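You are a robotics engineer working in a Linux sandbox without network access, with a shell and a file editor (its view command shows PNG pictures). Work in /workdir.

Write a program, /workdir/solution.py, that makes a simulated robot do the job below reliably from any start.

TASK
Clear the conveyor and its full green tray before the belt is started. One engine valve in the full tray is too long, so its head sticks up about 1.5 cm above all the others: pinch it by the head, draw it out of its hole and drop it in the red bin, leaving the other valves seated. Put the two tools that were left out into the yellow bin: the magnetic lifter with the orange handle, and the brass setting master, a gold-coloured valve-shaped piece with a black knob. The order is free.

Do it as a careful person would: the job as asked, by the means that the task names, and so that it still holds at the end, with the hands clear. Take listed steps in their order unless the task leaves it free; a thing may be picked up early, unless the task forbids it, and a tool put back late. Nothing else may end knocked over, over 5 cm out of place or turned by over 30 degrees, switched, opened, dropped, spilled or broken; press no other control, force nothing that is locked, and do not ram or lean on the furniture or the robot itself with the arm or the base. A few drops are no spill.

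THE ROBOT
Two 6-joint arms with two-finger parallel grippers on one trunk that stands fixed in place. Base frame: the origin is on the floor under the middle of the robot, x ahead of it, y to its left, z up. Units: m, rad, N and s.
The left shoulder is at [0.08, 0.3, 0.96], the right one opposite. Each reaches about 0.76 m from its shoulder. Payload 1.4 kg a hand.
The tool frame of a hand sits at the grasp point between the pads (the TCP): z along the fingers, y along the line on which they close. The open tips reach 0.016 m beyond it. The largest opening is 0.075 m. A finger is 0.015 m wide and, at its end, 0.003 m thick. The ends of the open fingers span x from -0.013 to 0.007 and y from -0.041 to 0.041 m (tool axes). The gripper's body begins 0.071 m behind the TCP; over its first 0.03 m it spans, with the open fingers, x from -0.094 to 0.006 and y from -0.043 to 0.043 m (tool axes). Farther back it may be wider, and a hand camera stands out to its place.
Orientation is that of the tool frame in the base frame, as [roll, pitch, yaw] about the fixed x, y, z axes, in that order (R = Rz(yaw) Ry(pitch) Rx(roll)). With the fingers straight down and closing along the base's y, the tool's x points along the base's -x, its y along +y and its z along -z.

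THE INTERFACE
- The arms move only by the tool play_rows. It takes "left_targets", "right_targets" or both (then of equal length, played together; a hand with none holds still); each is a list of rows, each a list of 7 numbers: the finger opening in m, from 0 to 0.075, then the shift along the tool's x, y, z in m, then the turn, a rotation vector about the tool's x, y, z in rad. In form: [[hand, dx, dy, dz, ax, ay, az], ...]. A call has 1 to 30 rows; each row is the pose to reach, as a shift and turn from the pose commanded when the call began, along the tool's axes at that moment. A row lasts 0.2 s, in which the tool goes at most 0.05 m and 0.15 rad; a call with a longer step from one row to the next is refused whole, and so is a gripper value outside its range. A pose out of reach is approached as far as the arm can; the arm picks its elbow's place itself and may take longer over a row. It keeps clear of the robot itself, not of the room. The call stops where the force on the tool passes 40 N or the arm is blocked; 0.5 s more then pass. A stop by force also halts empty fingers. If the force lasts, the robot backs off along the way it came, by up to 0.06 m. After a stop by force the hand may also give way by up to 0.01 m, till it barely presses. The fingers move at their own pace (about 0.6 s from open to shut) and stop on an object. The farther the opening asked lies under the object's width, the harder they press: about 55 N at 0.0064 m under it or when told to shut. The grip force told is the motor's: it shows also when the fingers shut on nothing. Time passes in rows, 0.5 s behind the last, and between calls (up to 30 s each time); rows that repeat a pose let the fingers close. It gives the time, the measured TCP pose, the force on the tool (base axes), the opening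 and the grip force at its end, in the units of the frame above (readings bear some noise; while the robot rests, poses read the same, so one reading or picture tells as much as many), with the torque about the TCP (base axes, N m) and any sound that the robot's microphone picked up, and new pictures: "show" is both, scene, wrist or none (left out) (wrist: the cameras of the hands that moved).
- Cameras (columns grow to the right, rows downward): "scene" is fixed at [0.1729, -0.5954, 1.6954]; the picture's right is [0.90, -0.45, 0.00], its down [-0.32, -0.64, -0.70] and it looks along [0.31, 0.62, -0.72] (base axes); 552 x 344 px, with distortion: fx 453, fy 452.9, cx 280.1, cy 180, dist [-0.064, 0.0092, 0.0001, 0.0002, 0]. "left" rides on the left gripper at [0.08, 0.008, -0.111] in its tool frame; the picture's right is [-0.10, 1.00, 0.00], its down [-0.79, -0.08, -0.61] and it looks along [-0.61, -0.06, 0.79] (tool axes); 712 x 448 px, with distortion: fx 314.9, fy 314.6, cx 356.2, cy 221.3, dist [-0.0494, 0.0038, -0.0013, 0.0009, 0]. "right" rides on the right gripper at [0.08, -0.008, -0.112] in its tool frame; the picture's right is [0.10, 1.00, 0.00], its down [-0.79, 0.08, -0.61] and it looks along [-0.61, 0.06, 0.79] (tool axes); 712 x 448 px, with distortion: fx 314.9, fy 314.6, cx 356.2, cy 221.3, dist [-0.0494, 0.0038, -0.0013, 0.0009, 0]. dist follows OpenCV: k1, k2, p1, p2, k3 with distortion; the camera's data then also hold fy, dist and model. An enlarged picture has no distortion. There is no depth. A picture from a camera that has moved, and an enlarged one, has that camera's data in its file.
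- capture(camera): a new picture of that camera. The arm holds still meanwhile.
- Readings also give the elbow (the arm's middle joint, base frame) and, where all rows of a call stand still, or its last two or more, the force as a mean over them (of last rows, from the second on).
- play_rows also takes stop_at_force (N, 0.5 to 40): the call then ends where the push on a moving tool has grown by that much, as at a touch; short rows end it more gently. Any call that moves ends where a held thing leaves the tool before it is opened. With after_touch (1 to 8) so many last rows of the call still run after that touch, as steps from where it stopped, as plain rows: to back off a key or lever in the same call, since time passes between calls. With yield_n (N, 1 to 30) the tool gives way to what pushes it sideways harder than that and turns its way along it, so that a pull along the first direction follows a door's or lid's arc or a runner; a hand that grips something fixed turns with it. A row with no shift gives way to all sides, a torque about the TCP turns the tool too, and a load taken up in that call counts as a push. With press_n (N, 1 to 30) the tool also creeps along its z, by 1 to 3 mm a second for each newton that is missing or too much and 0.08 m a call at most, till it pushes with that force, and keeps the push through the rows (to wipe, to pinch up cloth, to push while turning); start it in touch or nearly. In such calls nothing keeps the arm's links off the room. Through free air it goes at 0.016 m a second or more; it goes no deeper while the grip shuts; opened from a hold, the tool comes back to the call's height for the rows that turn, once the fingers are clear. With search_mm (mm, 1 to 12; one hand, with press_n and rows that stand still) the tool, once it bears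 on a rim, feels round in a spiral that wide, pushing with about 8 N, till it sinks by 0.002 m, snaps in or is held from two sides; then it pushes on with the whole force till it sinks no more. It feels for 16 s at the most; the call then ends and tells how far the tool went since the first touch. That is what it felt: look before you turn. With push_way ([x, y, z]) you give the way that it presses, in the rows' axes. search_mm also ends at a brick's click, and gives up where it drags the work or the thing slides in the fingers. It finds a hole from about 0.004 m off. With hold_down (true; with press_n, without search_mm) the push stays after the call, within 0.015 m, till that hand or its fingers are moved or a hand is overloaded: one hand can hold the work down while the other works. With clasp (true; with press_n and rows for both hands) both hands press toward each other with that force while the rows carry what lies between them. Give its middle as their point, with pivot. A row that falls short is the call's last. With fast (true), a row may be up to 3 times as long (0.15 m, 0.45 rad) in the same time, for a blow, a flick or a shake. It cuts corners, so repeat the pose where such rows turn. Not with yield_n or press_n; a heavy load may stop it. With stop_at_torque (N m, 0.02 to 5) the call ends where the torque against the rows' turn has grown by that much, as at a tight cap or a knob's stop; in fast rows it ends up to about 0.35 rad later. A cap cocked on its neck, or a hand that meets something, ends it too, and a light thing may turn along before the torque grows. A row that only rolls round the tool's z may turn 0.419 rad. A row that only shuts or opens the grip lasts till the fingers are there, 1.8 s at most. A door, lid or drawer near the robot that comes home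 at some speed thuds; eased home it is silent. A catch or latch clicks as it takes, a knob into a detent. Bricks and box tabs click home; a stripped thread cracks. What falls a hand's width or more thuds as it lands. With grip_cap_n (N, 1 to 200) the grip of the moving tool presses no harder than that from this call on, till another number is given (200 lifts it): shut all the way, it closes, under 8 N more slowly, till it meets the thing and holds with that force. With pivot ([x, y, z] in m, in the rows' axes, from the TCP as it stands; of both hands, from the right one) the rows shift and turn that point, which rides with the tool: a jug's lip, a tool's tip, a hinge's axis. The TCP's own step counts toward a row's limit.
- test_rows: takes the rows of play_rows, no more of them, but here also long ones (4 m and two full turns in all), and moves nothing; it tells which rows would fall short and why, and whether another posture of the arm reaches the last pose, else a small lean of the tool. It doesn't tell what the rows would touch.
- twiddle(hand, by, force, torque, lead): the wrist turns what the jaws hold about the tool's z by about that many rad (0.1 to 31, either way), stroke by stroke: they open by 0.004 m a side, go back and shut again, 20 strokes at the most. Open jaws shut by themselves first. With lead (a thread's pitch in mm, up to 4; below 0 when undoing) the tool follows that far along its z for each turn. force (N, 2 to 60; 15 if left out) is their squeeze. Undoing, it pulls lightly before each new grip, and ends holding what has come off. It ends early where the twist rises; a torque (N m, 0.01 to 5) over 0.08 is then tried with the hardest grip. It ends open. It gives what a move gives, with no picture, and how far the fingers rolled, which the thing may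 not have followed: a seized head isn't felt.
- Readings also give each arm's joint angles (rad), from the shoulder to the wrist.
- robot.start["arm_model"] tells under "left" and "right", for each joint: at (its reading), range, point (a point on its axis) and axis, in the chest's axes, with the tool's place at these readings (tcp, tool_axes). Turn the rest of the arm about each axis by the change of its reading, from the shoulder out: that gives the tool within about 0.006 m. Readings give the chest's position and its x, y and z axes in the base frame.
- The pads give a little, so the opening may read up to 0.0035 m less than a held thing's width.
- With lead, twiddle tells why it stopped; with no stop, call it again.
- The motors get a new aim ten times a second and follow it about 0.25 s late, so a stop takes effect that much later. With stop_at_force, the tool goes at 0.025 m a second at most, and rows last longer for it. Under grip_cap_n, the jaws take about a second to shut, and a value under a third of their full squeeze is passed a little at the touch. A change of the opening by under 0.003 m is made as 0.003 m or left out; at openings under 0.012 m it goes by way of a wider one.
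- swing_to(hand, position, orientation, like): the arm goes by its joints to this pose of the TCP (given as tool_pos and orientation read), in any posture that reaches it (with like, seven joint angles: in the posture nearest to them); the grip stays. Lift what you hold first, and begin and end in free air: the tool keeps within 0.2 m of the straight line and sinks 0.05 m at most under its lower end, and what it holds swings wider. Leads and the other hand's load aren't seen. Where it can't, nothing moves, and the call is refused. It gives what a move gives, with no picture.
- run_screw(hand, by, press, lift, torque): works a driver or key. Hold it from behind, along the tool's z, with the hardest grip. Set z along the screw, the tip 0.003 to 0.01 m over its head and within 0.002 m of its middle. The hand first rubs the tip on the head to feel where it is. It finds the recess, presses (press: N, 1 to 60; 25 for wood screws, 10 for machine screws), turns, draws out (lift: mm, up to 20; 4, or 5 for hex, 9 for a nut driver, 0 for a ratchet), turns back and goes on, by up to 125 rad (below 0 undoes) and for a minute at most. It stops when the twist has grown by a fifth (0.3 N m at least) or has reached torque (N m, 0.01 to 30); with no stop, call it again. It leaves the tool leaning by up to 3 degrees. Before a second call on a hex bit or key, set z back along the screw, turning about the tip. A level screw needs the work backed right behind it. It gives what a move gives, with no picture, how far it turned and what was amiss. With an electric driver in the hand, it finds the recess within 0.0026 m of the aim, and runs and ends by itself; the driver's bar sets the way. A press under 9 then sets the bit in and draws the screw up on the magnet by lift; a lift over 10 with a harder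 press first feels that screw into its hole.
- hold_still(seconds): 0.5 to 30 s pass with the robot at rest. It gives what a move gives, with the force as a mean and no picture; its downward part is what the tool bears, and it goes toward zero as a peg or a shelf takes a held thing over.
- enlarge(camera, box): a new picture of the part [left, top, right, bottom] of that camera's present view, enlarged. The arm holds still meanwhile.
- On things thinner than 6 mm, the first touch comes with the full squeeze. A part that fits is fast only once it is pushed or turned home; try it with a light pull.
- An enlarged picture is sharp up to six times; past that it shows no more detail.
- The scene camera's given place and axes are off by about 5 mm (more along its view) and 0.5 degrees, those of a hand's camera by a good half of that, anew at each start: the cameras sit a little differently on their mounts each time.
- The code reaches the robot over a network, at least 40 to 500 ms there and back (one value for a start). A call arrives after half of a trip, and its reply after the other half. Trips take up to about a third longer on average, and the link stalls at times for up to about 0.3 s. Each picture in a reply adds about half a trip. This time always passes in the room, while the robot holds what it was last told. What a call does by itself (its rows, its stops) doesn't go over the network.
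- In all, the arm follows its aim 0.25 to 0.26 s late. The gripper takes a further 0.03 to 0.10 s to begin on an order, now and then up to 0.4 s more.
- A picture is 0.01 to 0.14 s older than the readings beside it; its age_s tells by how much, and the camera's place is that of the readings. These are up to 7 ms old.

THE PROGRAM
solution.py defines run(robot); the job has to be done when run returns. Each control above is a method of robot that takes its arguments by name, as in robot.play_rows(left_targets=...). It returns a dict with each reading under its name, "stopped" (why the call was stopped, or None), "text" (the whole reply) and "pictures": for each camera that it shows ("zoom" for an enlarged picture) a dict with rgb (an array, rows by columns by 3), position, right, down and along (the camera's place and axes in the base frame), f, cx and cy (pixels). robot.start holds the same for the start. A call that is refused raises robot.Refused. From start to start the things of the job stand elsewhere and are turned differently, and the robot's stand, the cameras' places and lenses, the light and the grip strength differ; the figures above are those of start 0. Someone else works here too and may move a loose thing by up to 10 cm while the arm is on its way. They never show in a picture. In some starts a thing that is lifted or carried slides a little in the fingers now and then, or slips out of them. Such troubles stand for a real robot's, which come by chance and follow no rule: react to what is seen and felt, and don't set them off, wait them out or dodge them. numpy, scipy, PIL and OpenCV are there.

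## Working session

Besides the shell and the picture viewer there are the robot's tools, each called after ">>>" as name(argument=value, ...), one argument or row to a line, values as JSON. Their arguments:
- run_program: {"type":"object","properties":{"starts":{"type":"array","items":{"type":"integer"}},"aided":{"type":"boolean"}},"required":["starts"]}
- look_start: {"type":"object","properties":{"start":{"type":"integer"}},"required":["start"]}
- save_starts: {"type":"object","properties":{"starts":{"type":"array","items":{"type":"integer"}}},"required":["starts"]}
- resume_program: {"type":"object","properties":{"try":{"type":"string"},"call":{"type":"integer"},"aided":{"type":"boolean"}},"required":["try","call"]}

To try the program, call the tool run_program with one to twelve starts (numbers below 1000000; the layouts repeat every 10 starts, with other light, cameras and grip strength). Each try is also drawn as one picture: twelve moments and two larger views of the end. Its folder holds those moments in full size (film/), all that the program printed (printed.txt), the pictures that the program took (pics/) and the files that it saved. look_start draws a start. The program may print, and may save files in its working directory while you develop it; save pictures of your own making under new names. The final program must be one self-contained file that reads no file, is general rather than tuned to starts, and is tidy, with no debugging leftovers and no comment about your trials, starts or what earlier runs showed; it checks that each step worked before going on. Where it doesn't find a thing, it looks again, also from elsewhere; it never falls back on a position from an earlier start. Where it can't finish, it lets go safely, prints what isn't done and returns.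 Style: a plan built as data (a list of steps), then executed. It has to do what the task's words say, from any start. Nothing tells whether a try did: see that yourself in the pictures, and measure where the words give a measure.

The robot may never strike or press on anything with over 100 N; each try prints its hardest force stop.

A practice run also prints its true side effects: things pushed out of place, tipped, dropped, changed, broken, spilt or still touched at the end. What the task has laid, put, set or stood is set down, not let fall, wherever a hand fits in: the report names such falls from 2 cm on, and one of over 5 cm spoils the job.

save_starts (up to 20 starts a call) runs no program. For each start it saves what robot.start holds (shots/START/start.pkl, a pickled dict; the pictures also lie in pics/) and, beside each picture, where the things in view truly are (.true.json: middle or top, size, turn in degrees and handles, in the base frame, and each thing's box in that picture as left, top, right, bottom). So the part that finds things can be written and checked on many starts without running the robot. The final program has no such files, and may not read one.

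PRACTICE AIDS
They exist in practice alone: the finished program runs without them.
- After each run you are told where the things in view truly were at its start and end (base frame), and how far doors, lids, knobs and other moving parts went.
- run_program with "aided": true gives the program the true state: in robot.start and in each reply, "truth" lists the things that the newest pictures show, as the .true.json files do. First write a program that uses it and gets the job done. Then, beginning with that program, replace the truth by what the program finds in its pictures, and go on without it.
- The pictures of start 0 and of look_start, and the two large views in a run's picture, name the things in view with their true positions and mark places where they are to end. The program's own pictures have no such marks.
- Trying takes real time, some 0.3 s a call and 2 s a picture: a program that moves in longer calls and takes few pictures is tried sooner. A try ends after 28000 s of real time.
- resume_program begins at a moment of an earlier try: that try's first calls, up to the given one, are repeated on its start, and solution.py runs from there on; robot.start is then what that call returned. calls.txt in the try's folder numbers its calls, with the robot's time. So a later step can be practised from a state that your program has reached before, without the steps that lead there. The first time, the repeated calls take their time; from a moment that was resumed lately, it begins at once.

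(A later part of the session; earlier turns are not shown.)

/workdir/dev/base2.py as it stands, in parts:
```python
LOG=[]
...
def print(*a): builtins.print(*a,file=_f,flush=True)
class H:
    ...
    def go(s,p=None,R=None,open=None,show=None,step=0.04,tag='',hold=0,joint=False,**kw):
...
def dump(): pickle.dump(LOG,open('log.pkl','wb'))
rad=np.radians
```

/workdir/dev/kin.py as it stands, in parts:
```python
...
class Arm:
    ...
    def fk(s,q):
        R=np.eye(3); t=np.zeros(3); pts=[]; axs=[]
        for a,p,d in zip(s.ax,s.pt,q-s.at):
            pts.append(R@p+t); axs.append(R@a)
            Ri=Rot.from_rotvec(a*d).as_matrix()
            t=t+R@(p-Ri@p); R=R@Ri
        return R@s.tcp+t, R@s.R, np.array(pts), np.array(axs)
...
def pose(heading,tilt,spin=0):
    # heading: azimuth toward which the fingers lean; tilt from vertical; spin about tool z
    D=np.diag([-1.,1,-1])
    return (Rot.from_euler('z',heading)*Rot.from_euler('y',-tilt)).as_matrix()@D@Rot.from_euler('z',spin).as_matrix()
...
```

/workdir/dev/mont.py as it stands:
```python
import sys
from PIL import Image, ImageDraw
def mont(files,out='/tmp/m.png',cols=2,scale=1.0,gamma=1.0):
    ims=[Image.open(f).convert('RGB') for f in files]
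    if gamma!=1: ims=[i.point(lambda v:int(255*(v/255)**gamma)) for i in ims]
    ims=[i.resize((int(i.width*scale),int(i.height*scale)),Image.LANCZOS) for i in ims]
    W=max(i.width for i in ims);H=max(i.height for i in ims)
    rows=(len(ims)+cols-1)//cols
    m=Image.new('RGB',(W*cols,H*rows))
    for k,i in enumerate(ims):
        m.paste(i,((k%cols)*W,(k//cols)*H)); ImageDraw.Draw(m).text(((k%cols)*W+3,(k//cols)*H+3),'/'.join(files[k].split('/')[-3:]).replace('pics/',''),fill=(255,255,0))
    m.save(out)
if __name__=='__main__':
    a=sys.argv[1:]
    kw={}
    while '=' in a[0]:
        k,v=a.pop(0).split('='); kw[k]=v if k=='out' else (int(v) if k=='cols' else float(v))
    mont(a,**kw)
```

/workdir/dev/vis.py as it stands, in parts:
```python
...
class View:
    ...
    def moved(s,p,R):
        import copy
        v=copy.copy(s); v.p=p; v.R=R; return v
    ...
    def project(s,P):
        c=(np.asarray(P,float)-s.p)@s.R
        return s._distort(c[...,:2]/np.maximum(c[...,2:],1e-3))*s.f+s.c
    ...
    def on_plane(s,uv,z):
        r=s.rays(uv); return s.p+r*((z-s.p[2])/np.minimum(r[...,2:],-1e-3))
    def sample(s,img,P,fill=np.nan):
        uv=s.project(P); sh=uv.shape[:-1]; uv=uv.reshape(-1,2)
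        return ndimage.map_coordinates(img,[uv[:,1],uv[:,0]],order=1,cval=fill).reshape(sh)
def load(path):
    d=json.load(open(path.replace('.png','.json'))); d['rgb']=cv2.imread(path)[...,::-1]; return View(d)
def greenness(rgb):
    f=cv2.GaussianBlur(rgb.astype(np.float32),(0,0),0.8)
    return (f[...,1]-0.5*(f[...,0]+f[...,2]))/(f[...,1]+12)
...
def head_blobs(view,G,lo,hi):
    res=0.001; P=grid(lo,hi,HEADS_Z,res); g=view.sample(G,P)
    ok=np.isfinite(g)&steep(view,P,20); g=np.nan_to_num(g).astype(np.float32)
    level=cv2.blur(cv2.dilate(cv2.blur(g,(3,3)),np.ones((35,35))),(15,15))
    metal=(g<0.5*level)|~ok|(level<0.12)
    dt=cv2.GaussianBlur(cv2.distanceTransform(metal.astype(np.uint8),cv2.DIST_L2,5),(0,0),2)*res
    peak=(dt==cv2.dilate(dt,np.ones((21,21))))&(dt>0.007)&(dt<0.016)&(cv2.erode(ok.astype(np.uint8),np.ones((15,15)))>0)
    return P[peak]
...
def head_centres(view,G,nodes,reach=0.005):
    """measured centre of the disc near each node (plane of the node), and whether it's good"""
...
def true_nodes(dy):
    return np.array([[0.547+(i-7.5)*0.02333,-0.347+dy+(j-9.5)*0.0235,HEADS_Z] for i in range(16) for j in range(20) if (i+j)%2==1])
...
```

```bash
cd /workdir/dev; cat > t3.py <<'EOF'
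from vis import *
from kin import Arm
import pickle,sys
np.set_printoptions(precision=2,suppress=True,linewidth=170)
out=pickle.load(open('cal.pkl','rb'))
for key,(arm,D) in out.items():
    def pred(x,d):
        tag,q,t,Rt,cp,cR,wp,wR=d
        p0,R0,_,_=arm.fk(q); p1,R1,_,_=arm.fk(q+x[:6])
        dR=R1@R0.T; tt=t+p1-p0+x[12:15]; RR=dR@Rt
        c=Rt.T@(cp-t)+x[6:9]; C=Rot.from_rotvec(x[9:12]).as_matrix()@Rt.T@cR
        return tt+RR@c,RR@C,tt,RR
    def err(x,d):
        p,R,tt,RR=pred(x,d); wp,wR=d[6:8]
        dR=wR@R.T; return np.r_[(wp+dR@(tt-p)-tt)*1000,np.degrees(Rot.from_matrix(dR).as_rotvec())]
    def res(x): return np.r_[np.concatenate([err(x,d)/[1.5,1.5,1.5,.3,.3,.3] for d in D]),x[:6]/0.06,x[6:9]/0.003,x[9:12]/0.005,x[12:]/0.03]
    r=least_squares(res,np.zeros(15),loss='cauchy',x_scale=0.01)
    E=np.array([err(r.x,d) for d in D])
    print(key,'b deg',np.degrees(r.x[:6]),'cam mm',r.x[6:9]*1000,np.degrees(r.x[9:12]),'base',r.x[12:]*1000)
    ok=np.abs(E[:,:3]).max(1)<12
    print('   n',ok.sum(),len(D),'rms',np.sqrt((E[ok]**2).mean(0)),'max',np.abs(E[ok]).max(0))
    if key==(3,'right') or key==(2,'right'):
        for d,e in zip(D,E): print('     ',d[0],e,d[1])
EOF
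python3 t3.py
```

```text
(8, 'right') b deg [ 0.41  0.07 -0.27 -1.35  1.64 -4.46] cam mm [ 1.99 -1.79 -5.21] [-0.19 -0.42  0.01] base [-7.04  4.94 -6.42]
   n 17 17 rms [0.35 0.89 0.57 0.14 0.1  0.17] max [0.71 1.71 1.28 0.32 0.24 0.34]
(8, 'left') b deg [ 0.48 -0.6   1.2   1.05  1.    0.79] cam mm [ 1.63 -0.65 -0.71] [0.36 0.26 0.01] base [ 7.32  0.67 -7.84]
   n 6 7 rms [0.7  0.79 0.83 0.64 0.23 0.23] max [0.94 1.73 1.25 1.54 0.45 0.45]
(2, 'right') b deg [-0.02 -0.33 -0.09  4.77  0.05  0.05] cam mm [ 6.7  -1.31 -9.27] [-0.47 -0.08  0.02] base [ 21.1   -0.35 -16.02]
   n 15 17 rms [0.45 0.78 0.5  0.11 0.12 0.23] max [1.02 1.66 0.97 0.28 0.28 0.64]
      R0 [-1.02 -0.89  0.6   0.02 -0.12 -0.16] [-0.29  0.31  1.09  1.4   1.48 -0.28]
      R1 [-0.12 -0.37  0.55  0.1  -0.1  -0.04] [-0.    0.47  0.98  1.34  1.56 -0.01]
      R2 [ 0.27  1.   -0.57  0.01  0.02  0.23] [-0.03  0.47  1.    1.32  1.56  0.31]
      R3 [ 0.04 -0.84  0.44  0.04 -0.14 -0.17] [-0.    0.48  0.98  1.33  1.57  0.01]
      R4 [-0.4  -0.09 -0.12  0.04 -0.07 -0.17] [ 0.04  0.47  1.    1.32  1.58 -0.31]
      R5 [ 0.01  1.66 -0.29 -0.11 -0.07  0.64] [ 0.01  0.48  0.98  1.33  1.57 -0.  ]
      R6 [-0.09  0.13 -0.25 -0.28  0.    0.29] [-0.11  0.33  1.25  1.22  1.54  1.28]
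      R7 [44.57  0.8   0.05  0.06  0.1  -0.28] [ 0.11  0.33  1.26  1.21  1.6  -1.28]
      R8 [ 0.2   1.11  0.58  0.08 -0.14  0.22] [0.04 0.4  1.1  1.25 1.79 0.51]
      R9 [ -0.66 -44.83   0.89  -0.09  -0.03   0.13] [-0.04  0.41  1.09  1.26  1.35 -0.51]
      R10 [-0.53 -0.65 -0.26 -0.13  0.28  0.07] [0.04 0.54 1.   0.91 1.59 0.03]
      R11 [-0.09 -0.66 -0.62 -0.04  0.16 -0.1 ] [0.04 0.52 1.25 0.69 1.59 0.03]
      R12 [ 0.66 -0.33  0.13 -0.01 -0.05 -0.09] [0.04 0.4  1.31 0.74 1.59 0.03]
      R13 [ 0.31 -0.68  0.56  0.03 -0.09 -0.09] [0.04 0.53 1.04 1.   1.59 0.03]
      R14 [ 0.53  1.06 -0.23  0.23  0.13  0.26] [-0.28  0.5   1.17  0.8   1.61  0.04]
      R15 [-0.05  0.14 -0.48 -0.01  0.11 -0.1 ] [ 0.3   0.41  1.29  0.75  1.55 -0.03]
      R16 [ 0.77  0.02 -0.97  0.02  0.07  0.04] [-0.47  0.21  1.27  1.44  1.46 -0.46]
(2, 'left') b deg [-0.18  1.31  0.25 -0.68  1.61  0.85] cam mm [ 0.16 -0.95 -1.36] [ 0.14 -0.16  0.01] base [-5.99 -1.7  -1.84]
   n 6 7 rms [0.56 0.48 0.69 0.42 0.21 0.24] max [0.95 0.82 1.24 0.97 0.44 0.38]
(3, 'right') b deg [ 0.9   0.16  0.4   7.11 -0.31  0.68] cam mm [ 2.76  2.01 -0.12] [-0.19  0.02 -0.03] base [28.31 -5.81 -9.82]
   n 11 12 rms [0.38 0.91 0.9  0.11 0.08 0.16] max [0.67 1.73 2.45 0.2  0.18 0.25]
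      R0 [-0.48 -1.4  -0.63  0.04 -0.01 -0.15] [-0.28  0.31  1.09  1.4   1.49 -0.27]
      R1 [-0.06 -1.04  0.18  0.14 -0.05 -0.07] [-0.    0.47  0.99  1.34  1.57 -0.01]
      R2 [ 0.09  0.23 -0.49  0.11  0.01  0.17] [-0.03  0.47  0.99  1.33  1.56  0.31]
      R3 [ 0.04 -0.93 -0.13  0.07 -0.07 -0.2 ] [-0.    0.47  0.99  1.33  1.57  0.01]
      R4 [-0.27  0.22 -0.27 -0.01  0.01 -0.09] [ 0.03  0.48  1.    1.33  1.58 -0.31]
      R5 [-0.28  0.89  0.07 -0.05 -0.06  0.21] [ 0.01  0.47  0.98  1.33  1.57 -0.01]
      R6 [ 0.67  0.11 -0.83 -0.2   0.14  0.15] [-0.11  0.33  1.25  1.22  1.53  1.28]
      R7 [46.69 -0.05  1.6   0.03  0.02 -0.26] [ 0.12  0.33  1.26  1.22  1.61 -1.28]
      R8 [ 0.63  1.73  0.9   0.11 -0.01  0.15] [0.04 0.41 1.1  1.26 1.79 0.51]
      R9 [-0.18  0.84  0.69 -0.18 -0.03  0.1 ] [-0.03  0.41  1.09  1.26  1.35 -0.51]
      R13 [-0.42 -0.78  0.45 -0.09 -0.02 -0.25] [0.04 0.53 1.03 1.01 1.59 0.04]
      R16 [ 0.4   0.18 -2.45  0.12  0.18  0.14] [-0.47  0.2   1.27  1.43  1.46 -0.46]
(3, 'left') b deg [-0.39  0.86  0.6  -2.89  0.29 -2.3 ] cam mm [-0.25  1.55 -2.66] [-0.06 -0.36 -0.01] base [-12.51  -1.59  -0.32]
   n 7 7 rms [0.7  0.62 0.58 0.24 0.21 0.12] max [1.47 1.29 1.01 0.59 0.38 0.19]
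```

```bash
cd /workdir; (sed '/^if __name__/,$d' dev/kin.py; cat dev/base2.py; cat <<'EOF'
def run(robot):
    T={t['name']:t for t in robot.start['truth']}
    R=H(robot,'right'); L=H(robot,'left')
    dy=T['reject bin']['centre'][1]-0.079
    P=lambda h,t,s: pose(rad(h),rad(t),rad(s))
    L.go([0.53,0.40+dy,0.92],P(0,8,-70),tag='a',joint=True)
    for o in (0.075,0.05,0.03,0.0):
        L.go(open=o,tag=f'o{o}',show='wrist',hold=4)
        r=robot.enlarge(camera='left',box=[237,140,475,290]); LOG.append((f'z{o}','left',0,0,r))
    L.go([0.50,0.30+dy,1.0],P(0,10,-90),tag='b',joint=True,open=0.03)
    sc=robot.start['pictures']['scene']
    d=L.p+[0,0.02,0.03]-sc['position']; u=sc['cx']+sc['f']*(d@sc['right'])/(d@sc['along']); w=sc['cy']+sc['f']*(d@sc['down'])/(d@sc['along'])
    r=robot.enlarge(camera='scene',box=[max(0,int(u-46)),max(0,int(w-29)),min(552,int(u+46)),int(w+29)]); LOG.append(('z','scene',0,0,r))
    for n in ('reject bin','brass setting master','magnetic lifter'):
        d=np.array(T[n]['centre'])-sc['position']; u=sc['cx']+sc['f']*(d@sc['right'])/(d@sc['along']); w=sc['cy']+sc['f']*(d@sc['down'])/(d@sc['along'])
        r=robot.enlarge(camera='scene',box=[max(0,int(u-46)),max(0,int(w-29)),min(552,int(u+46)),int(w+29)]); LOG.append(('z','scene',0,0,r))
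    dump()
EOF
) > solution.py
```

```text
(no output)
```

>>> run_program(
  starts=[8],
  aided=true,
)

```text
start 8: the program ran to its end; ended at 14 s after 14 calls; force stops 0; side effects: none; picture: runs/007_start8/film.png
truly, at the start (base frame, m): long engine valve middle [0.582, -0.288, 0.881], turned -180.0 degrees; reject bin middle [0.488, 0.079, 0.835], turned -90.0 degrees; brass setting master middle [0.468, 0.218, 0.814], turned 180.0 degrees; rework bin middle [0.608, 0.08, 0.835], turned -90.0 degrees; magnetic lifter middle [0.59, 0.277, 0.814], turned 180.0 degrees; engine valve middle [0.372, -0.453, 0.882], turned 180.0 degrees; engine valve middle [0.372, -0.5, 0.882], turned -180.0 degrees; engine valve middle [0.372, -0.406, 0.882], turned 180.0 degrees; engine valve middle [0.372, -0.547, 0.882], turned 180.0 degrees; engine valve middle [0.395, -0.476, 0.882], turned 180.0 degrees; engine valve middle [0.395, -0.429, 0.882], turned -180.0 degrees; engine valve middle [0.395, -0.523, 0.882], turned -180.0 degrees; engine valve middle [0.372, -0.359, 0.882], turned -180.0 degrees; engine valve middle [0.395, -0.382, 0.882], turned -180.0 degrees; engine valve middle [0.419, -0.453, 0.882], turned 180.0 degrees; engine valve middle [0.419, -0.5, 0.882], turned 180.0 degrees
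truly, at the end (base frame, m): long engine valve middle [0.582, -0.288, 0.881], turned -180.0 degrees; reject bin middle [0.488, 0.079, 0.835], turned -90.0 degrees; brass setting master middle [0.468, 0.218, 0.814], turned 180.0 degrees; rework bin middle [0.608, 0.08, 0.835], turned -90.0 degrees; magnetic lifter middle [0.59, 0.277, 0.814], turned 180.0 degrees; engine valve middle [0.372, -0.453, 0.882], turned 180.0 degrees; engine valve middle [0.372, -0.5, 0.882], turned -180.0 degrees; engine valve middle [0.372, -0.406, 0.882], turned 180.0 degrees; engine valve middle [0.372, -0.547, 0.882], turned 180.0 degrees; engine valve middle [0.395, -0.476, 0.882], turned 180.0 degrees; engine valve middle [0.395, -0.429, 0.882], turned -180.0 degrees; engine valve middle [0.395, -0.523, 0.882], turned -180.0 degrees; engine valve middle [0.372, -0.359, 0.882], turned -180.0 degrees; engine valve middle [0.395, -0.382, 0.882], turned -180.0 degrees; engine valve middle [0.419, -0.453, 0.882], turned 180.0 degrees; engine valve middle [0.419, -0.5, 0.882], turned 180.0 degrees
```

```bash
cd /workdir; P=runs/007_start8/pics; ls $P | grep png | tr '\n' ' '; python3 dev/mont.py gamma=0.6 $(ls $P/*zoom.png | sed -n '1p;4,8p')
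```

```text
000_left.png 000_right.png 000_scene.png 002_left.png 004_zoom.png 005_left.png 006_zoom.png 007_left.png 008_zoom.png 009_left.png 011_zoom.png 013_zoom.png 014_zoom.png 015_zoom.png 016_zoom.png 
```

View /tmp/m.png

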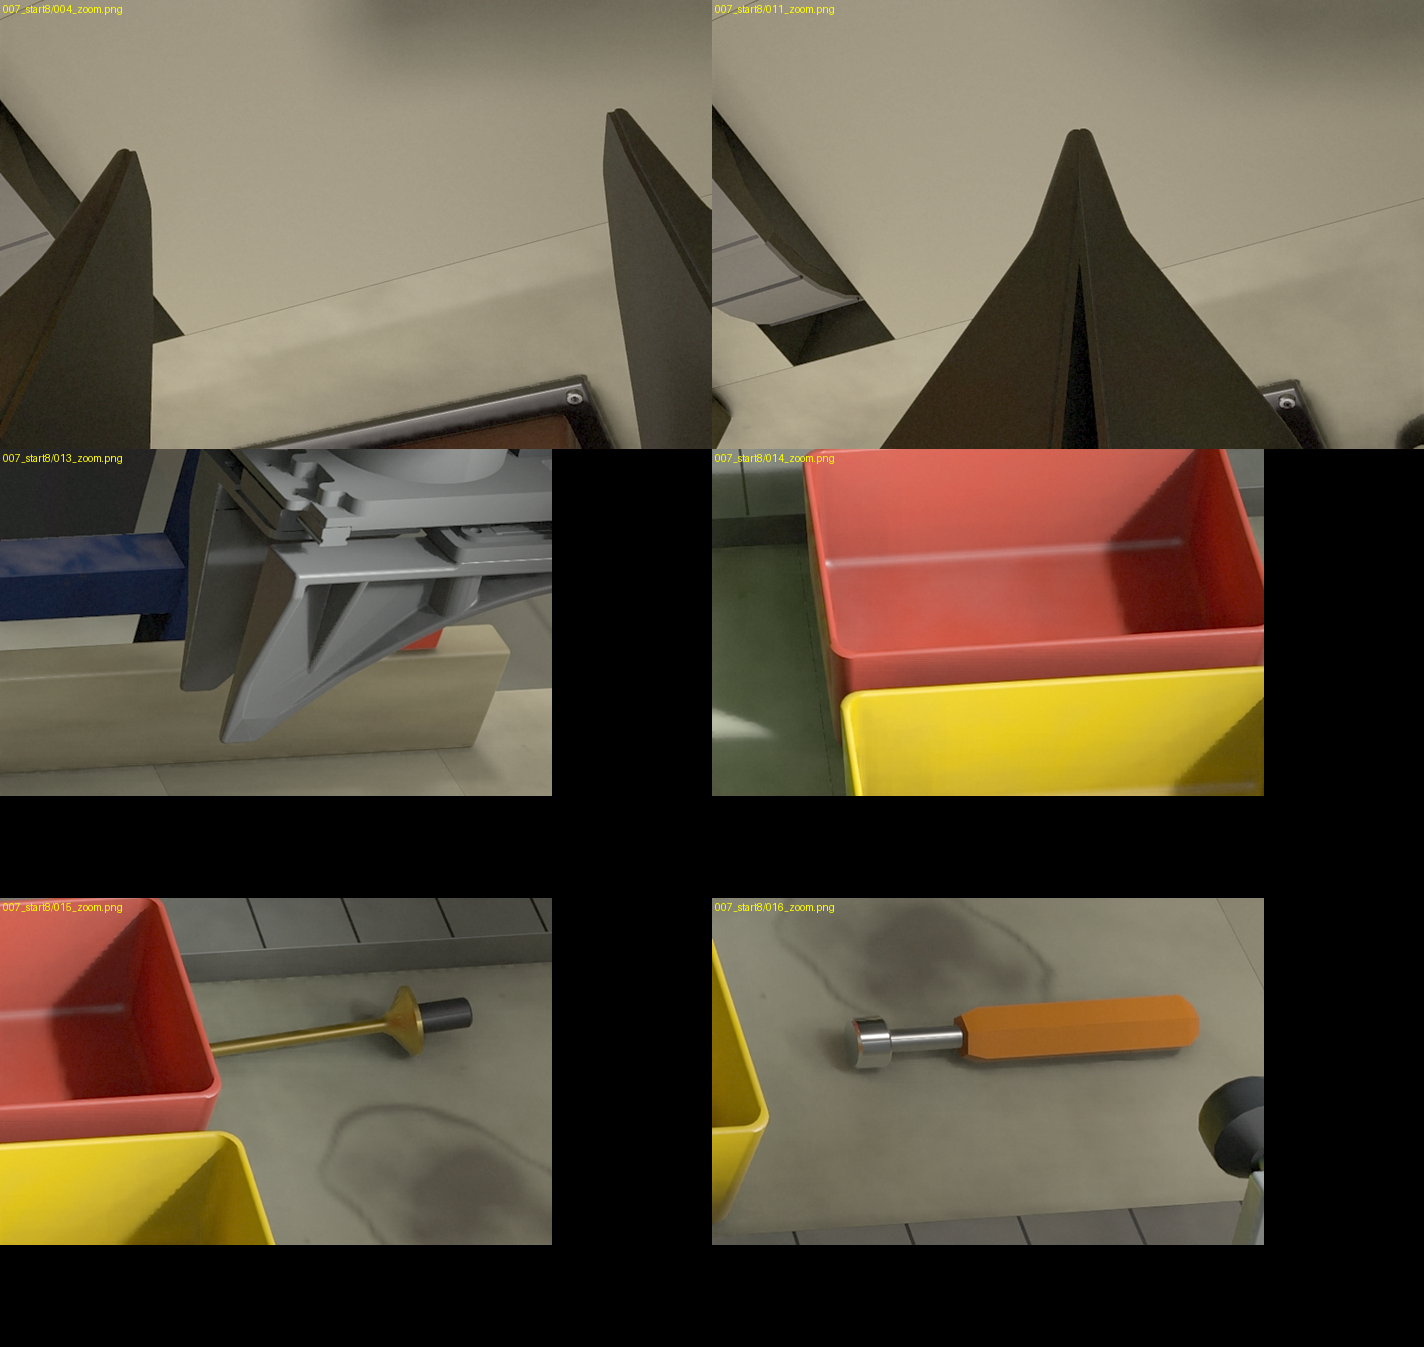

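```bash
cd /workdir/dev; cat > t4.py <<'EOF'
from vis import *
import pickle
np.set_printoptions(precision=2,suppress=True,linewidth=170)
LOG=pickle.load(open('../runs/007_start8/log.pkl','rb'))
def toolview(r,n,pic):
    v=View(pic); t=np.array(r[n+'_tool_pos']); Rt=Rot.from_euler('xyz',r[n+'_orientation']).as_matrix()
    return v.moved(Rt.T@(v.p-t),Rt.T@v.R)
V=[]
for i,(tag,n,p,R,r) in enumerate(LOG):
    if tag.startswith('o'):
        V.append((toolview(r,n,r['pictures']['left']),r['left_opening'],False))
        V.append((toolview(r,n,LOG[i+1][4]['pictures']['zoom']),r['left_opening'],True))
        print(tag,r['left_opening'],V[-1][0].p,V[-2][0].p,list(LOG[i+1][4].keys()))
def line_pts(a,b,s,w,n=14):
    t=np.linspace(0.12,0.88,n)[:,None]; P=a+(b-a)*t; P=P.copy(); P[:,1]=s*(P[:,1]+w/2); return P
# vertices: x, y offset from pad plane, z
X0=np.array([[6,2.5,16],[6,7,-3],[6,26,-55],[-2,0,16],[-14,0,3],[-40,0,-25]])/1000
segs=[(0,1),(1,2),(3,4),(4,5)]
X=X0.copy()
for it,reach in enumerate((8,5,3,2,2)):
    obs=[]
    for v,w,z in V:
        g=cv2.GaussianBlur(v.rgb.astype(np.float32).mean(2),(0,0),1.0); k=3 if z else 1
        for s in (-1,1):
            for si,(a,b) in enumerate(segs):
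                if si>=2 and w<0.04: continue
                uv=v.project(line_pts(X[a],X[b],s,w)); d=uv[-1]-uv[0]; d/=np.linalg.norm(d); nrm=np.array([-d[1],d[0]])
                if nrm[0]*s*(1 if si<2 else -1)<0: nrm=-nrm
                o=np.arange(-reach*k,reach*k+.01,0.25)
                for u in uv:
                    q=u+o[:,None]*nrm
                    if q.min()<2 or q[:,0].max()>v.w-3 or q[:,1].max()>v.h-3: continue
                    pr=np.gradient(ndimage.map_coordinates(g,[q[:,1],q[:,0]],order=3 if False else 1))
                    pr=ndimage.gaussian_filter1d(pr,2); j=pr.argmax()
                    if pr[j]>1.2 and 0<j<len(o)-1: obs.append((v,w,s,si,q[j],k))
    rays=np.array([o[0].rays(o[4]) for o in obs]); rays/=np.linalg.norm(rays,axis=1)[:,None]
    cp=np.array([o[0].p for o in obs]); W=np.array([o[1] for o in obs]); S=np.array([o[2] for o in obs]); SI=np.array([o[3] for o in obs]); K=np.array([o[5] for o in obs])
    def res(x):
        Y=x[:18].reshape(6,3); sh=x[18:21]; rot=Rot.from_rotvec(x[21:24]).as_matrix()
        A=Y[np.array(segs)[SI,0]].copy(); B=Y[np.array(segs)[SI,1]].copy()
        for Q in (A,B): Q[:,1]=S*(Q[:,1]+W/2)
        n=np.cross(A-cp-sh,B-cp-sh); n/=np.linalg.norm(n,axis=1)[:,None]
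        return np.r_[((rays@rot.T)*n).sum(1)*315*np.sqrt(K)/0.3,(Y-X0).ravel()/0.01,sh/[1e-4,0.005,1e-4],x[21:24]/0.005,(Y[3:,1])/0.0003]
    r=least_squares(res,np.r_[X.ravel(),np.zeros(6)],loss='soft_l1',x_scale=0.001)
    X=r.x[:18].reshape(6,3); print(len(obs),np.median(np.abs(r.fun))*0.3,r.x[18:21]*1000,np.degrees(r.x[21:]))
print(X*1000)
ims=[]
for v,w,z in (V[0],V[1],V[3],V[7]):
    v=v.moved(v.p+r.x[18:21],Rot.from_rotvec(r.x[21:24]).as_matrix()@v.R)
    im=np.ascontiguousarray(((v.rgb/255.)**0.6*255).astype(np.uint8)[:448,:,::-1])
    for s in (-1,1):
        Y=X.copy(); Y[:,1]=s*(Y[:,1]+w/2); uv=v.project(Y)
        for a,b in segs: cv2.line(im,tuple((uv[a]*16).astype(int)),tuple((uv[b]*16).astype(int)),(0,0,255),1,cv2.LINE_AA,4)
        for u in uv: cv2.circle(im,tuple(u.astype(int)),3,(0,255,0),1)
    ims.append(im)
cv2.imwrite('/tmp/m.png',np.vstack([np.hstack(ims[:2]),np.hstack(ims[2:])]))
EOF
python3 t4.py
```

```text
o0.075 0.0749 [ 0.08  0.01 -0.11] [ 0.08  0.01 -0.11] ['stopped', 'text', '2.96 times; it has an f, cx and cy of its own', 'truth', 'pictures']
o0.05 0.0502 [ 0.08  0.01 -0.11] [ 0.08  0.01 -0.11] ['stopped', 'text', '2.96 times; it has an f, cx and cy of its own', 'truth', 'pictures']
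o0.03 0.03 [ 0.08  0.01 -0.11] [ 0.08  0.01 -0.11] ['stopped', 'text', '2.96 times; it has an f, cx and cy of its own', 'truth', 'pictures']
o0.0 0.0 [ 0.08  0.01 -0.11] [ 0.08  0.01 -0.11] ['stopped', 'text', '2.96 times; it has an f, cx and cy of its own', 'truth', 'pictures']
491 0.32514109781939515 [-0.    0.36  0.  ] [ 0.82 -0.02  0.54]
328 0.26139053842483617 [0.   1.25 0.  ] [ 0.8  -0.01  1.04]
18 0.034522377211171976 [0.   1.87 0.  ] [-0.11  0.01  1.49]
101 0.15304014118489914 [-0.  -4.5  0. ] [ 0.15 -0.01 -2.32]
51 0.05627415001267469 [-0.   -0.49  0.  ] [-0.18  0.   -0.08]
[[ 12.29  -0.49  13.59]
 [  5.89   8.81 -12.38]
 [  4.16  27.37 -54.32]
 [ -2.     0.    16.  ]
 [-14.    -0.     3.  ]
 [-40.     0.   -25.  ]]
```

View /tmp/m.png

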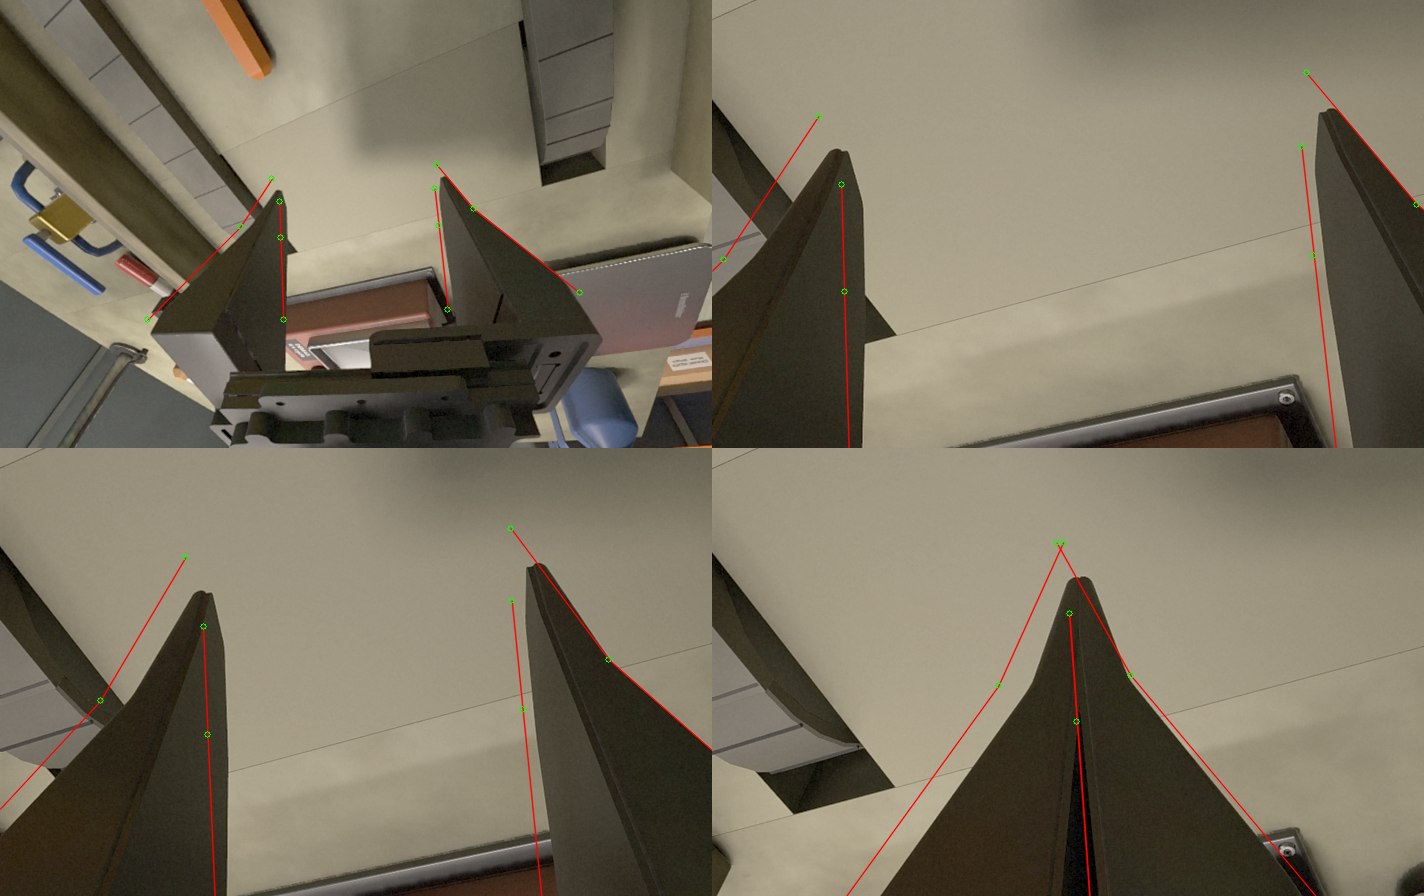

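```bash
cd /workdir/dev; python3 - <<'EOF'
s=open('t4.py').read()
s=s.replace("X=X0.copy()\n","X=X0.copy(); SH=np.zeros(6)\nV=[(v.moved(V[-2][0].p,V[-2][0].R),w,z) for v,w,z in V]\n")
s=s.replace("uv=v.project(line_pts","uv=v.moved(v.p+SH[:3],Rot.from_rotvec(SH[3:]).as_matrix()@v.R).project(line_pts")
s=s.replace("np.r_[X.ravel(),np.zeros(6)]","np.r_[X.ravel(),SH]").replace("X=r.x[:18].reshape(6,3); ","X=r.x[:18].reshape(6,3); SH=r.x[18:]; ")
s=s.replace("(Y[3:,1])/0.0003","(Y[3:5,1])/0.0001").replace("x[21:24]/0.005","x[21:24]/0.002")
s=s.replace("X0=np.array([[6,2.5,16],[6,7,-3],[6,26,-55],[-2,0,16],[-14,0,3],[-40,0,-25]])/1000","X0=np.array([[6,2.5,15],[6,7,-8],[6,22,-45],[-2,0,16],[-11,0,6],[-40,2,-22]])/1000")
s=s.replace("(8,5,3,2,2)","(8,6,4,3,2,2,1.5)")
open('t4.py','w').write(s)
EOF
python3 t4.py | tail -13
```

```text
549 0.3185272649326411 [ 0.   -1.59  0.  ] [ 0.39  0.01 -0.19]
571 0.26897611859412074 [ 0.  -2.3  0. ] [ 0.22  0.01 -0.38]
569 0.2624439228002573 [ 0.  -2.3  0. ] [ 0.2   0.01 -0.37]
577 0.39144809270103637 [ 0.   -2.24  0.  ] [ 0.22  0.01 -0.35]
568 0.2277507522299273 [ 0.   -2.33  0.  ] [ 0.21  0.   -0.4 ]
551 0.23606369503002267 [ 0.   -2.33  0.  ] [ 0.2   0.01 -0.39]
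524 0.2171171107478397 [ 0.   -2.35  0.  ] [ 0.19  0.01 -0.39]
[[  6.28   1.46  14.83]
 [  6.78   6.44 -14.24]
 [  8.39  18.85 -46.06]
 [-23.6   -0.02  -4.48]
 [-23.43  -0.04  -4.31]
 [-39.05   0.96 -22.86]]
```

View /tmp/m.png

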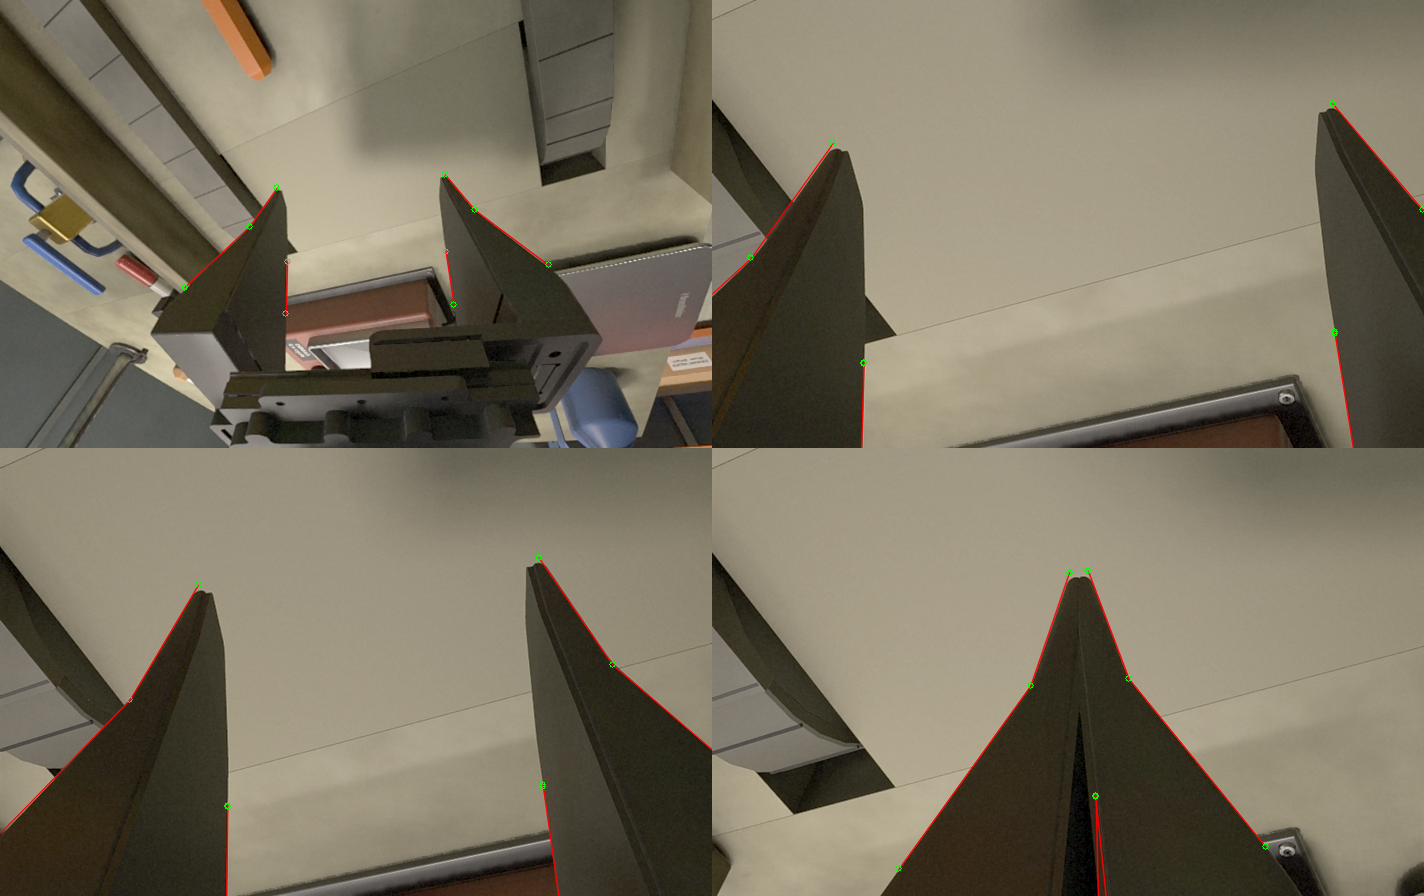

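```bash
cd /workdir/dev; cat >> t4.py <<'EOF'
v,w,z=V[1]; v=v.moved(v.p+r.x[18:21],Rot.from_rotvec(r.x[21:24]).as_matrix()@v.R)
for s,pts in ((-1,[(136,152),(151,207),(153,300),(152,400)]),(1,[(607,113),(603,172),(617,290),(634,400)])):
    for u in pts:
        ry=v.rays(np.array(u,float)); print(s,(v.p+ry*(s*w/2-v.p[1])/ry[1])*1000)
EOF
python3 t4.py | tail -8
cat >> vis.py <<'EOF'
from scipy.optimize import minimize
FINGER_EDGES=np.array([[[6.3,1.7,13.5],[6.8,6.4,-14.2]],[[6.8,6.4,-14.2],[8.4,18.9,-46.1]],[[-5.5,0,13.0],[-23.5,0,-4.4]],[[-23.5,0,-4.4],[-39.0,1.0,-22.9]]])/1000
def mount_shift(eye,shots):
    """eye: View in the tool frame; shots: (rgb, opening)"""
    lines=[]
    for rgb,opening in shots:
        f=cv2.GaussianBlur(np.sqrt(rgb.astype(np.float32)+4),(0,0),1.0)
        gx,gy=cv2.Sobel(f,-1,1,0)/8,cv2.Sobel(f,-1,0,1)/8
        for side in (-1,1):
            for a,b in FINGER_EDGES:
                P=np.linspace(a,b,12); P[:,1]=side*(P[:,1]+opening/2)
                d=np.diff(eye.project(P[[0,-1]]),axis=0)[0]; d/=np.linalg.norm(d)
                across=np.linalg.norm(gx*d[1]-gy*d[0],axis=2); along=np.linalg.norm(gx*d[0]+gy*d[1],axis=2)
                e=np.maximum(across-along,0); lines.append((P,e/(e+0.5)))
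    def score(S):
        return np.mean([eye.sample(e,P[None]-S[:,None],0).mean(1) for P,e in lines],0)
    best=np.zeros(3)
    for span,step in (((8,8,20),(1,1,2.5)),((1.2,1.2,3),(0.3,0.3,0.75))):
        g=np.stack(np.meshgrid(*[np.arange(-a,a+1e-6,b) for a,b in zip(span,step)]),-1).reshape(-1,3)
        S=best+g@eye.R.T/1000; sc=score(S); best=S[sc.argmax()]
    return best,sc.max()
EOF
cat > t5.py <<'EOF'
from vis import *
import pickle,time
np.set_printoptions(precision=1,suppress=True,linewidth=170)
def toolview(r,n,pic):
    v=View(pic); t=np.array(r[n+'_tool_pos']); Rt=Rot.from_euler('xyz',r[n+'_orientation']).as_matrix()
    return v.moved(Rt.T@(v.p-t),Rt.T@v.R)
A=[]
for s in range(20):
    d=pickle.load(open(f'../shots/{s}/start.pkl','rb')); o=[]
    for n in ('left','right'):
        e=toolview(d,n,d['pictures'][n]); t0=time.time(); b,sc=mount_shift(e,[(e.rgb,d[n+'_opening'])]); A.append(b); o+=[b*1000,e.R.T@b*1000,round(sc,2)]
    print(s,*o)
A=np.array(A)*1000; print(time.time()-t0,'mean',A[::2].mean(0),A[1::2].mean(0),'std',A.std(0))
for run,st in (('006_start8',8),('006_start2',2),('006_start3',3)):
    LOG=pickle.load(open(f'../runs/{run}/log.pkl','rb')); d=pickle.load(open(f'../shots/{st}/start.pkl','rb'))
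    for n in ('left','right'):
        e=toolview(d,n,d['pictures'][n]); sh=[(r['pictures'][n]['rgb'],r[n+'_opening']) for _,m,_,_,r in LOG if m==n]
        print(st,n,*[(mount_shift(e,sh[k:k+3])[0]*1000) for k in (0,3)],*[(mount_shift(e,sh[k:k+1])[0]*1000) for k in (0,1,2)])
EOF
python3 t5.py
```

```text
-1 [  3.5  -37.45  16.31]
-1 [ -7.25 -37.45  16.09]
-1 [-17.78 -37.45   4.45]
-1 [-27.39 -37.45  -8.82]
1 [ 3.7  37.45 16.53]
1 [-7.01 37.45 16.02]
1 [-19.51  37.45   1.1 ]
1 [-28.54  37.45 -13.94]
0 [-2.8  2.4  4.4] [ 2.7 -0.7  5. ] 0.67 [-2.4 -0.8  2.3] [-1.   0.4  3.2] 0.45
1 [ 1.2  1.1 -1.2] [ 1.  -0.3 -1.8] 0.69 [-3.9  1.7  4.1] [1.3 0.7 5.7] 0.49
2 [-1.5 -1.7  1. ] [-1.6  0.7  1.7] 0.7 [ 3.3  0.1 -3.5] [ 0.4 -0.4 -4.8] 0.47
3 [-3.   1.7 -1.3] [2.  3.  0.7] 0.67 [ 0.9  3.2 -0.8] [ 3.3 -0.  -1. ] 0.54
4 [ 0.6 -0.9  1.6] [-1.  -1.4  1. ] 0.71 [-1.7 -1.1 -1.2] [-1.3  2.  -0. ] 0.44
5 [-3.2  0.4  2.9] [0.7 0.7 4.2] 0.69 [-5.3  3.5  1.9] [3.  3.3 5. ] 0.47
6 [-2.2 -1.2  0.4] [-1.   1.6  1.7] 0.68 [-2.5  1.6  3.4] [1.3 0.  4.2] 0.49
7 [-0.9 -1.8 -1.8] [-1.7  1.9 -0.7] 0.68 [-3.3  2.3  4.6] [ 2.  -0.   5.8] 0.5
8 [ 0.6 -1.2 -0.6] [-1.3  0.  -0.7] 0.71 [-0.9 -0.9 -3.8] [-1.   3.  -2.5] 0.43
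9 [ 2.7  2.3 -2.2] [ 2.  -0.9 -3.5] 0.71 [ 0.9 -1.1 -3.4] [-1.   1.3 -3.2] 0.54
10 [ 0.4 -1.3  0.2] [-1.3 -0.3  0. ] 0.69 [-0.2 -0.3  0.8] [-0.3 -0.3  0.7] 0.48
11 [ 0.5  1.8 -0.4] [ 1.7 -0.3 -0.8] 0.7 [ 1.6 -2.2 -4. ] [-2.   1.  -4.2] 0.47
12 [-6.1 -1.3  1.5] [-0.7  4.   5. ] 0.7 [-4.2  2.1  5.1] [1.7 0.3 6.7] 0.48
13 [-3.3 -0.6  1.5] [-0.3  1.7  3.2] 0.7 [-4.7  0.5 -0.5] [0.  4.  2.5] 0.48
14 [ 1.9  3.5 -4.6] [ 3.3  1.  -5. ] 0.7 [-2.  -0.5 -2.4] [-0.7  3.  -0.7] 0.46
15 [-4.7 -1.8  6.7] [-1.3 -0.3  8.3] 0.67 [-3.6  2.7  1.2] [2.3 2.3 3.2] 0.46
16 [ 0.6 -0.2  0.4] [-0.3 -0.7 -0. ] 0.69 [-2.8 -2.   1.2] [-2.3  1.3  2.5] 0.56
17 [-0.7 -2.5  1.2] [-2.4  0.   1.5] 0.69 [-5.2 -0.5  5.5] [-1.   0.7  7.5] 0.43
18 [3.  0.3 0.5] [ 0.  -2.7 -1.5] 0.71 [-3.3 -1.7  3. ] [-2.   0.6  4.2] 0.47
19 [-1.4  0.9 -1. ] [ 1.   1.7 -0. ] 0.69 [-3.3 -1.4  5.8] [-1.7 -1.   6.5] 0.51
0.7651760578155518 mean [-0.9 -0.   0.5] [-2.1  0.3  1. ] std [2.4 1.7 2.8]
8 left [ 0.8 -1.2 -1.4] [ 0.8 -1.2 -1.4] [ 0.8 -1.5 -1.4] [ 1.  -1.2 -1.2] [ 0.2 -1.6 -0.3]
8 right [-0.7 -0.6 -2.7] [-0.9 -0.9 -2.9] [-0.7 -0.9 -3.6] [-0.9 -0.9 -2.9] [-1.3 -0.3 -1.3]
2 left [-1.4 -1.7  1. ] [-1.5 -1.5  1. ] [-1.6 -1.6  1.8] [-1.4 -1.4  1. ] [-1.7 -1.9  0.8]
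2 right [ 3.4  0.1 -3.7] [ 3.4  0.1 -3.7] [-1.5  2.9  4. ] [-0.4  2.1  3.6] [ 3.4  0.4 -3.7]
3 left [-3.1  1.7 -0. ] [-3.3  1.7 -0.2] [-3.1  1.7 -0. ] [-3.   2.  -1.3] [-3.6  1.4  0.5]
3 right [0.9 3.6 0.4] [0.9 3.6 0.4] [0.9 3.6 0.4] [ 0.9  3.3 -0.5] [0.9 3.6 0.4]
```

```bash
cd /workdir/dev; cat > t6.py <<'EOF'
from vis import *
import pickle,json
np.set_printoptions(precision=4,suppress=True,linewidth=170)
def scene(s):
    d=pickle.load(open(f'../shots/{s}/start.pkl','rb')); v=View(d['pictures']['scene'])
    T={t['name']:t for t in json.load(open(f'../shots/{s}/pics/000_scene.true.json'))['things']}
    dy=T['reject bin']['centre'][1]-0.079
    N=true_nodes(dy); G=greenness(v.rgb); w=v
    B=head_blobs(v,G,[0.3,-0.65],[0.8,0.1]); k=cKDTree(N).query(B)[1]; sh=np.median(N[k]-B,0); w=v.moved(v.p+sh,v.R)
    for _ in range(2):
        c,good=head_centres(w,G,N,0.005)
        uv=w.project(c[good]); n=N[good]
        def mv(x): return v.moved(v.p+x[:3],Rot.from_rotvec(x[3:]).as_matrix()@v.R)
        r=least_squares(lambda x:np.r_[(mv(x).on_plane(uv,HEADS_Z)-n)[:,:2].ravel()/0.001,x[:3]/0.006,x[3:]/0.008],np.zeros(6),loss='soft_l1',x_scale=0.01); w=mv(r.x)
    print(s,len(B),good.sum(),'plane shift',sh*1000,'pose',r.x[:3]*1000,np.degrees(r.x[3:]))
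    return w,T,dy
def rect(c,hx,hy,z,yaw=0):
    P=np.array([[hx,hy],[hx,-hy],[-hx,-hy],[-hx,hy],[hx,hy]])@np.array([[np.cos(yaw),np.sin(yaw)],[-np.sin(yaw),np.cos(yaw)]])+np.array(c)[:2]
    P=np.c_[P,np.full(5,z)]; return np.concatenate([np.linspace(a,b,12) for a,b in zip(P[:-1],P[1:])])
if __name__=='__main__':
  ims=[]
  for s,box in ((1,(230,80,470,344)),(4,(120,110,360,344)),(8,(200,130,540,344)),(2,(180,140,520,344))):
    v,T,dy=scene(s); K=3
    im=cv2.resize(((v.rgb/255.)**0.7*255).astype(np.uint8)[...,::-1],None,fx=K,fy=K,interpolation=cv2.INTER_CUBIC)
    def draw(P,col): cv2.polylines(im,[(((v.project(P)+0.5)*K-0.5)*16).astype(np.int32)],False,col,1,cv2.LINE_AA,4)
    for n in ('reject bin','rework bin'):
        draw(rect(T[n]['centre'],0.08,0.0525,0.865,np.radians(T[n]['yaw'])),(255,255,0)); draw(rect(T[n]['centre'],0.074,0.0465,0.805,np.radians(T[n]['yaw'])),(255,0,0))
    draw(rect([0.547,-0.347+dy],0.20,0.25,0.930),(255,0,255)); draw(rect([0.547,-0.347+dy],0.20,0.25,0.82),(255,0,255))
    for sg in (-1,1):
        draw(rect([0.547+sg*0.13,0.16+dy],0.02,0.30,0.815),(0,255,255))
        draw(rect([0.547+sg*0.215,0.16+dy],0.008,0.30,0.86),(0,0,255))
    ims.append(im[box[1]*K:box[3]*K,box[0]*K:box[2]*K])
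  M=np.zeros((792+645,720+1020,3),np.uint8)
  M[:792,:720]=ims[0]; M[:ims[2].shape[0],720:]=ims[2]; M[650:650+ims[3].shape[0],720:]=ims[3]; M[792:,:720]=ims[1][:645]
  cv2.imwrite('/tmp/m.png',M)
EOF
python3 t6.py
```

```text
1 120 67 plane shift [ 1.335 -1.75   0.   ] pose [  0.4708   2.8297 -11.143 ] [ 0.1336 -0.1811  0.3316]
4 52 0 plane shift [-47.025 145.25    0.   ] pose [0. 0. 0.] [0. 0. 0.]
8 167 37 plane shift [-3.665 13.75   0.   ] pose [-20.2659  15.5276  -7.0015] [-0.3163 -0.5066  0.0093]
2 133 5 plane shift [ 5.655 12.25   0.   ] pose [-3.4291  0.129  -3.1853] [ 0.2244 -0.4001 -0.4584]
```

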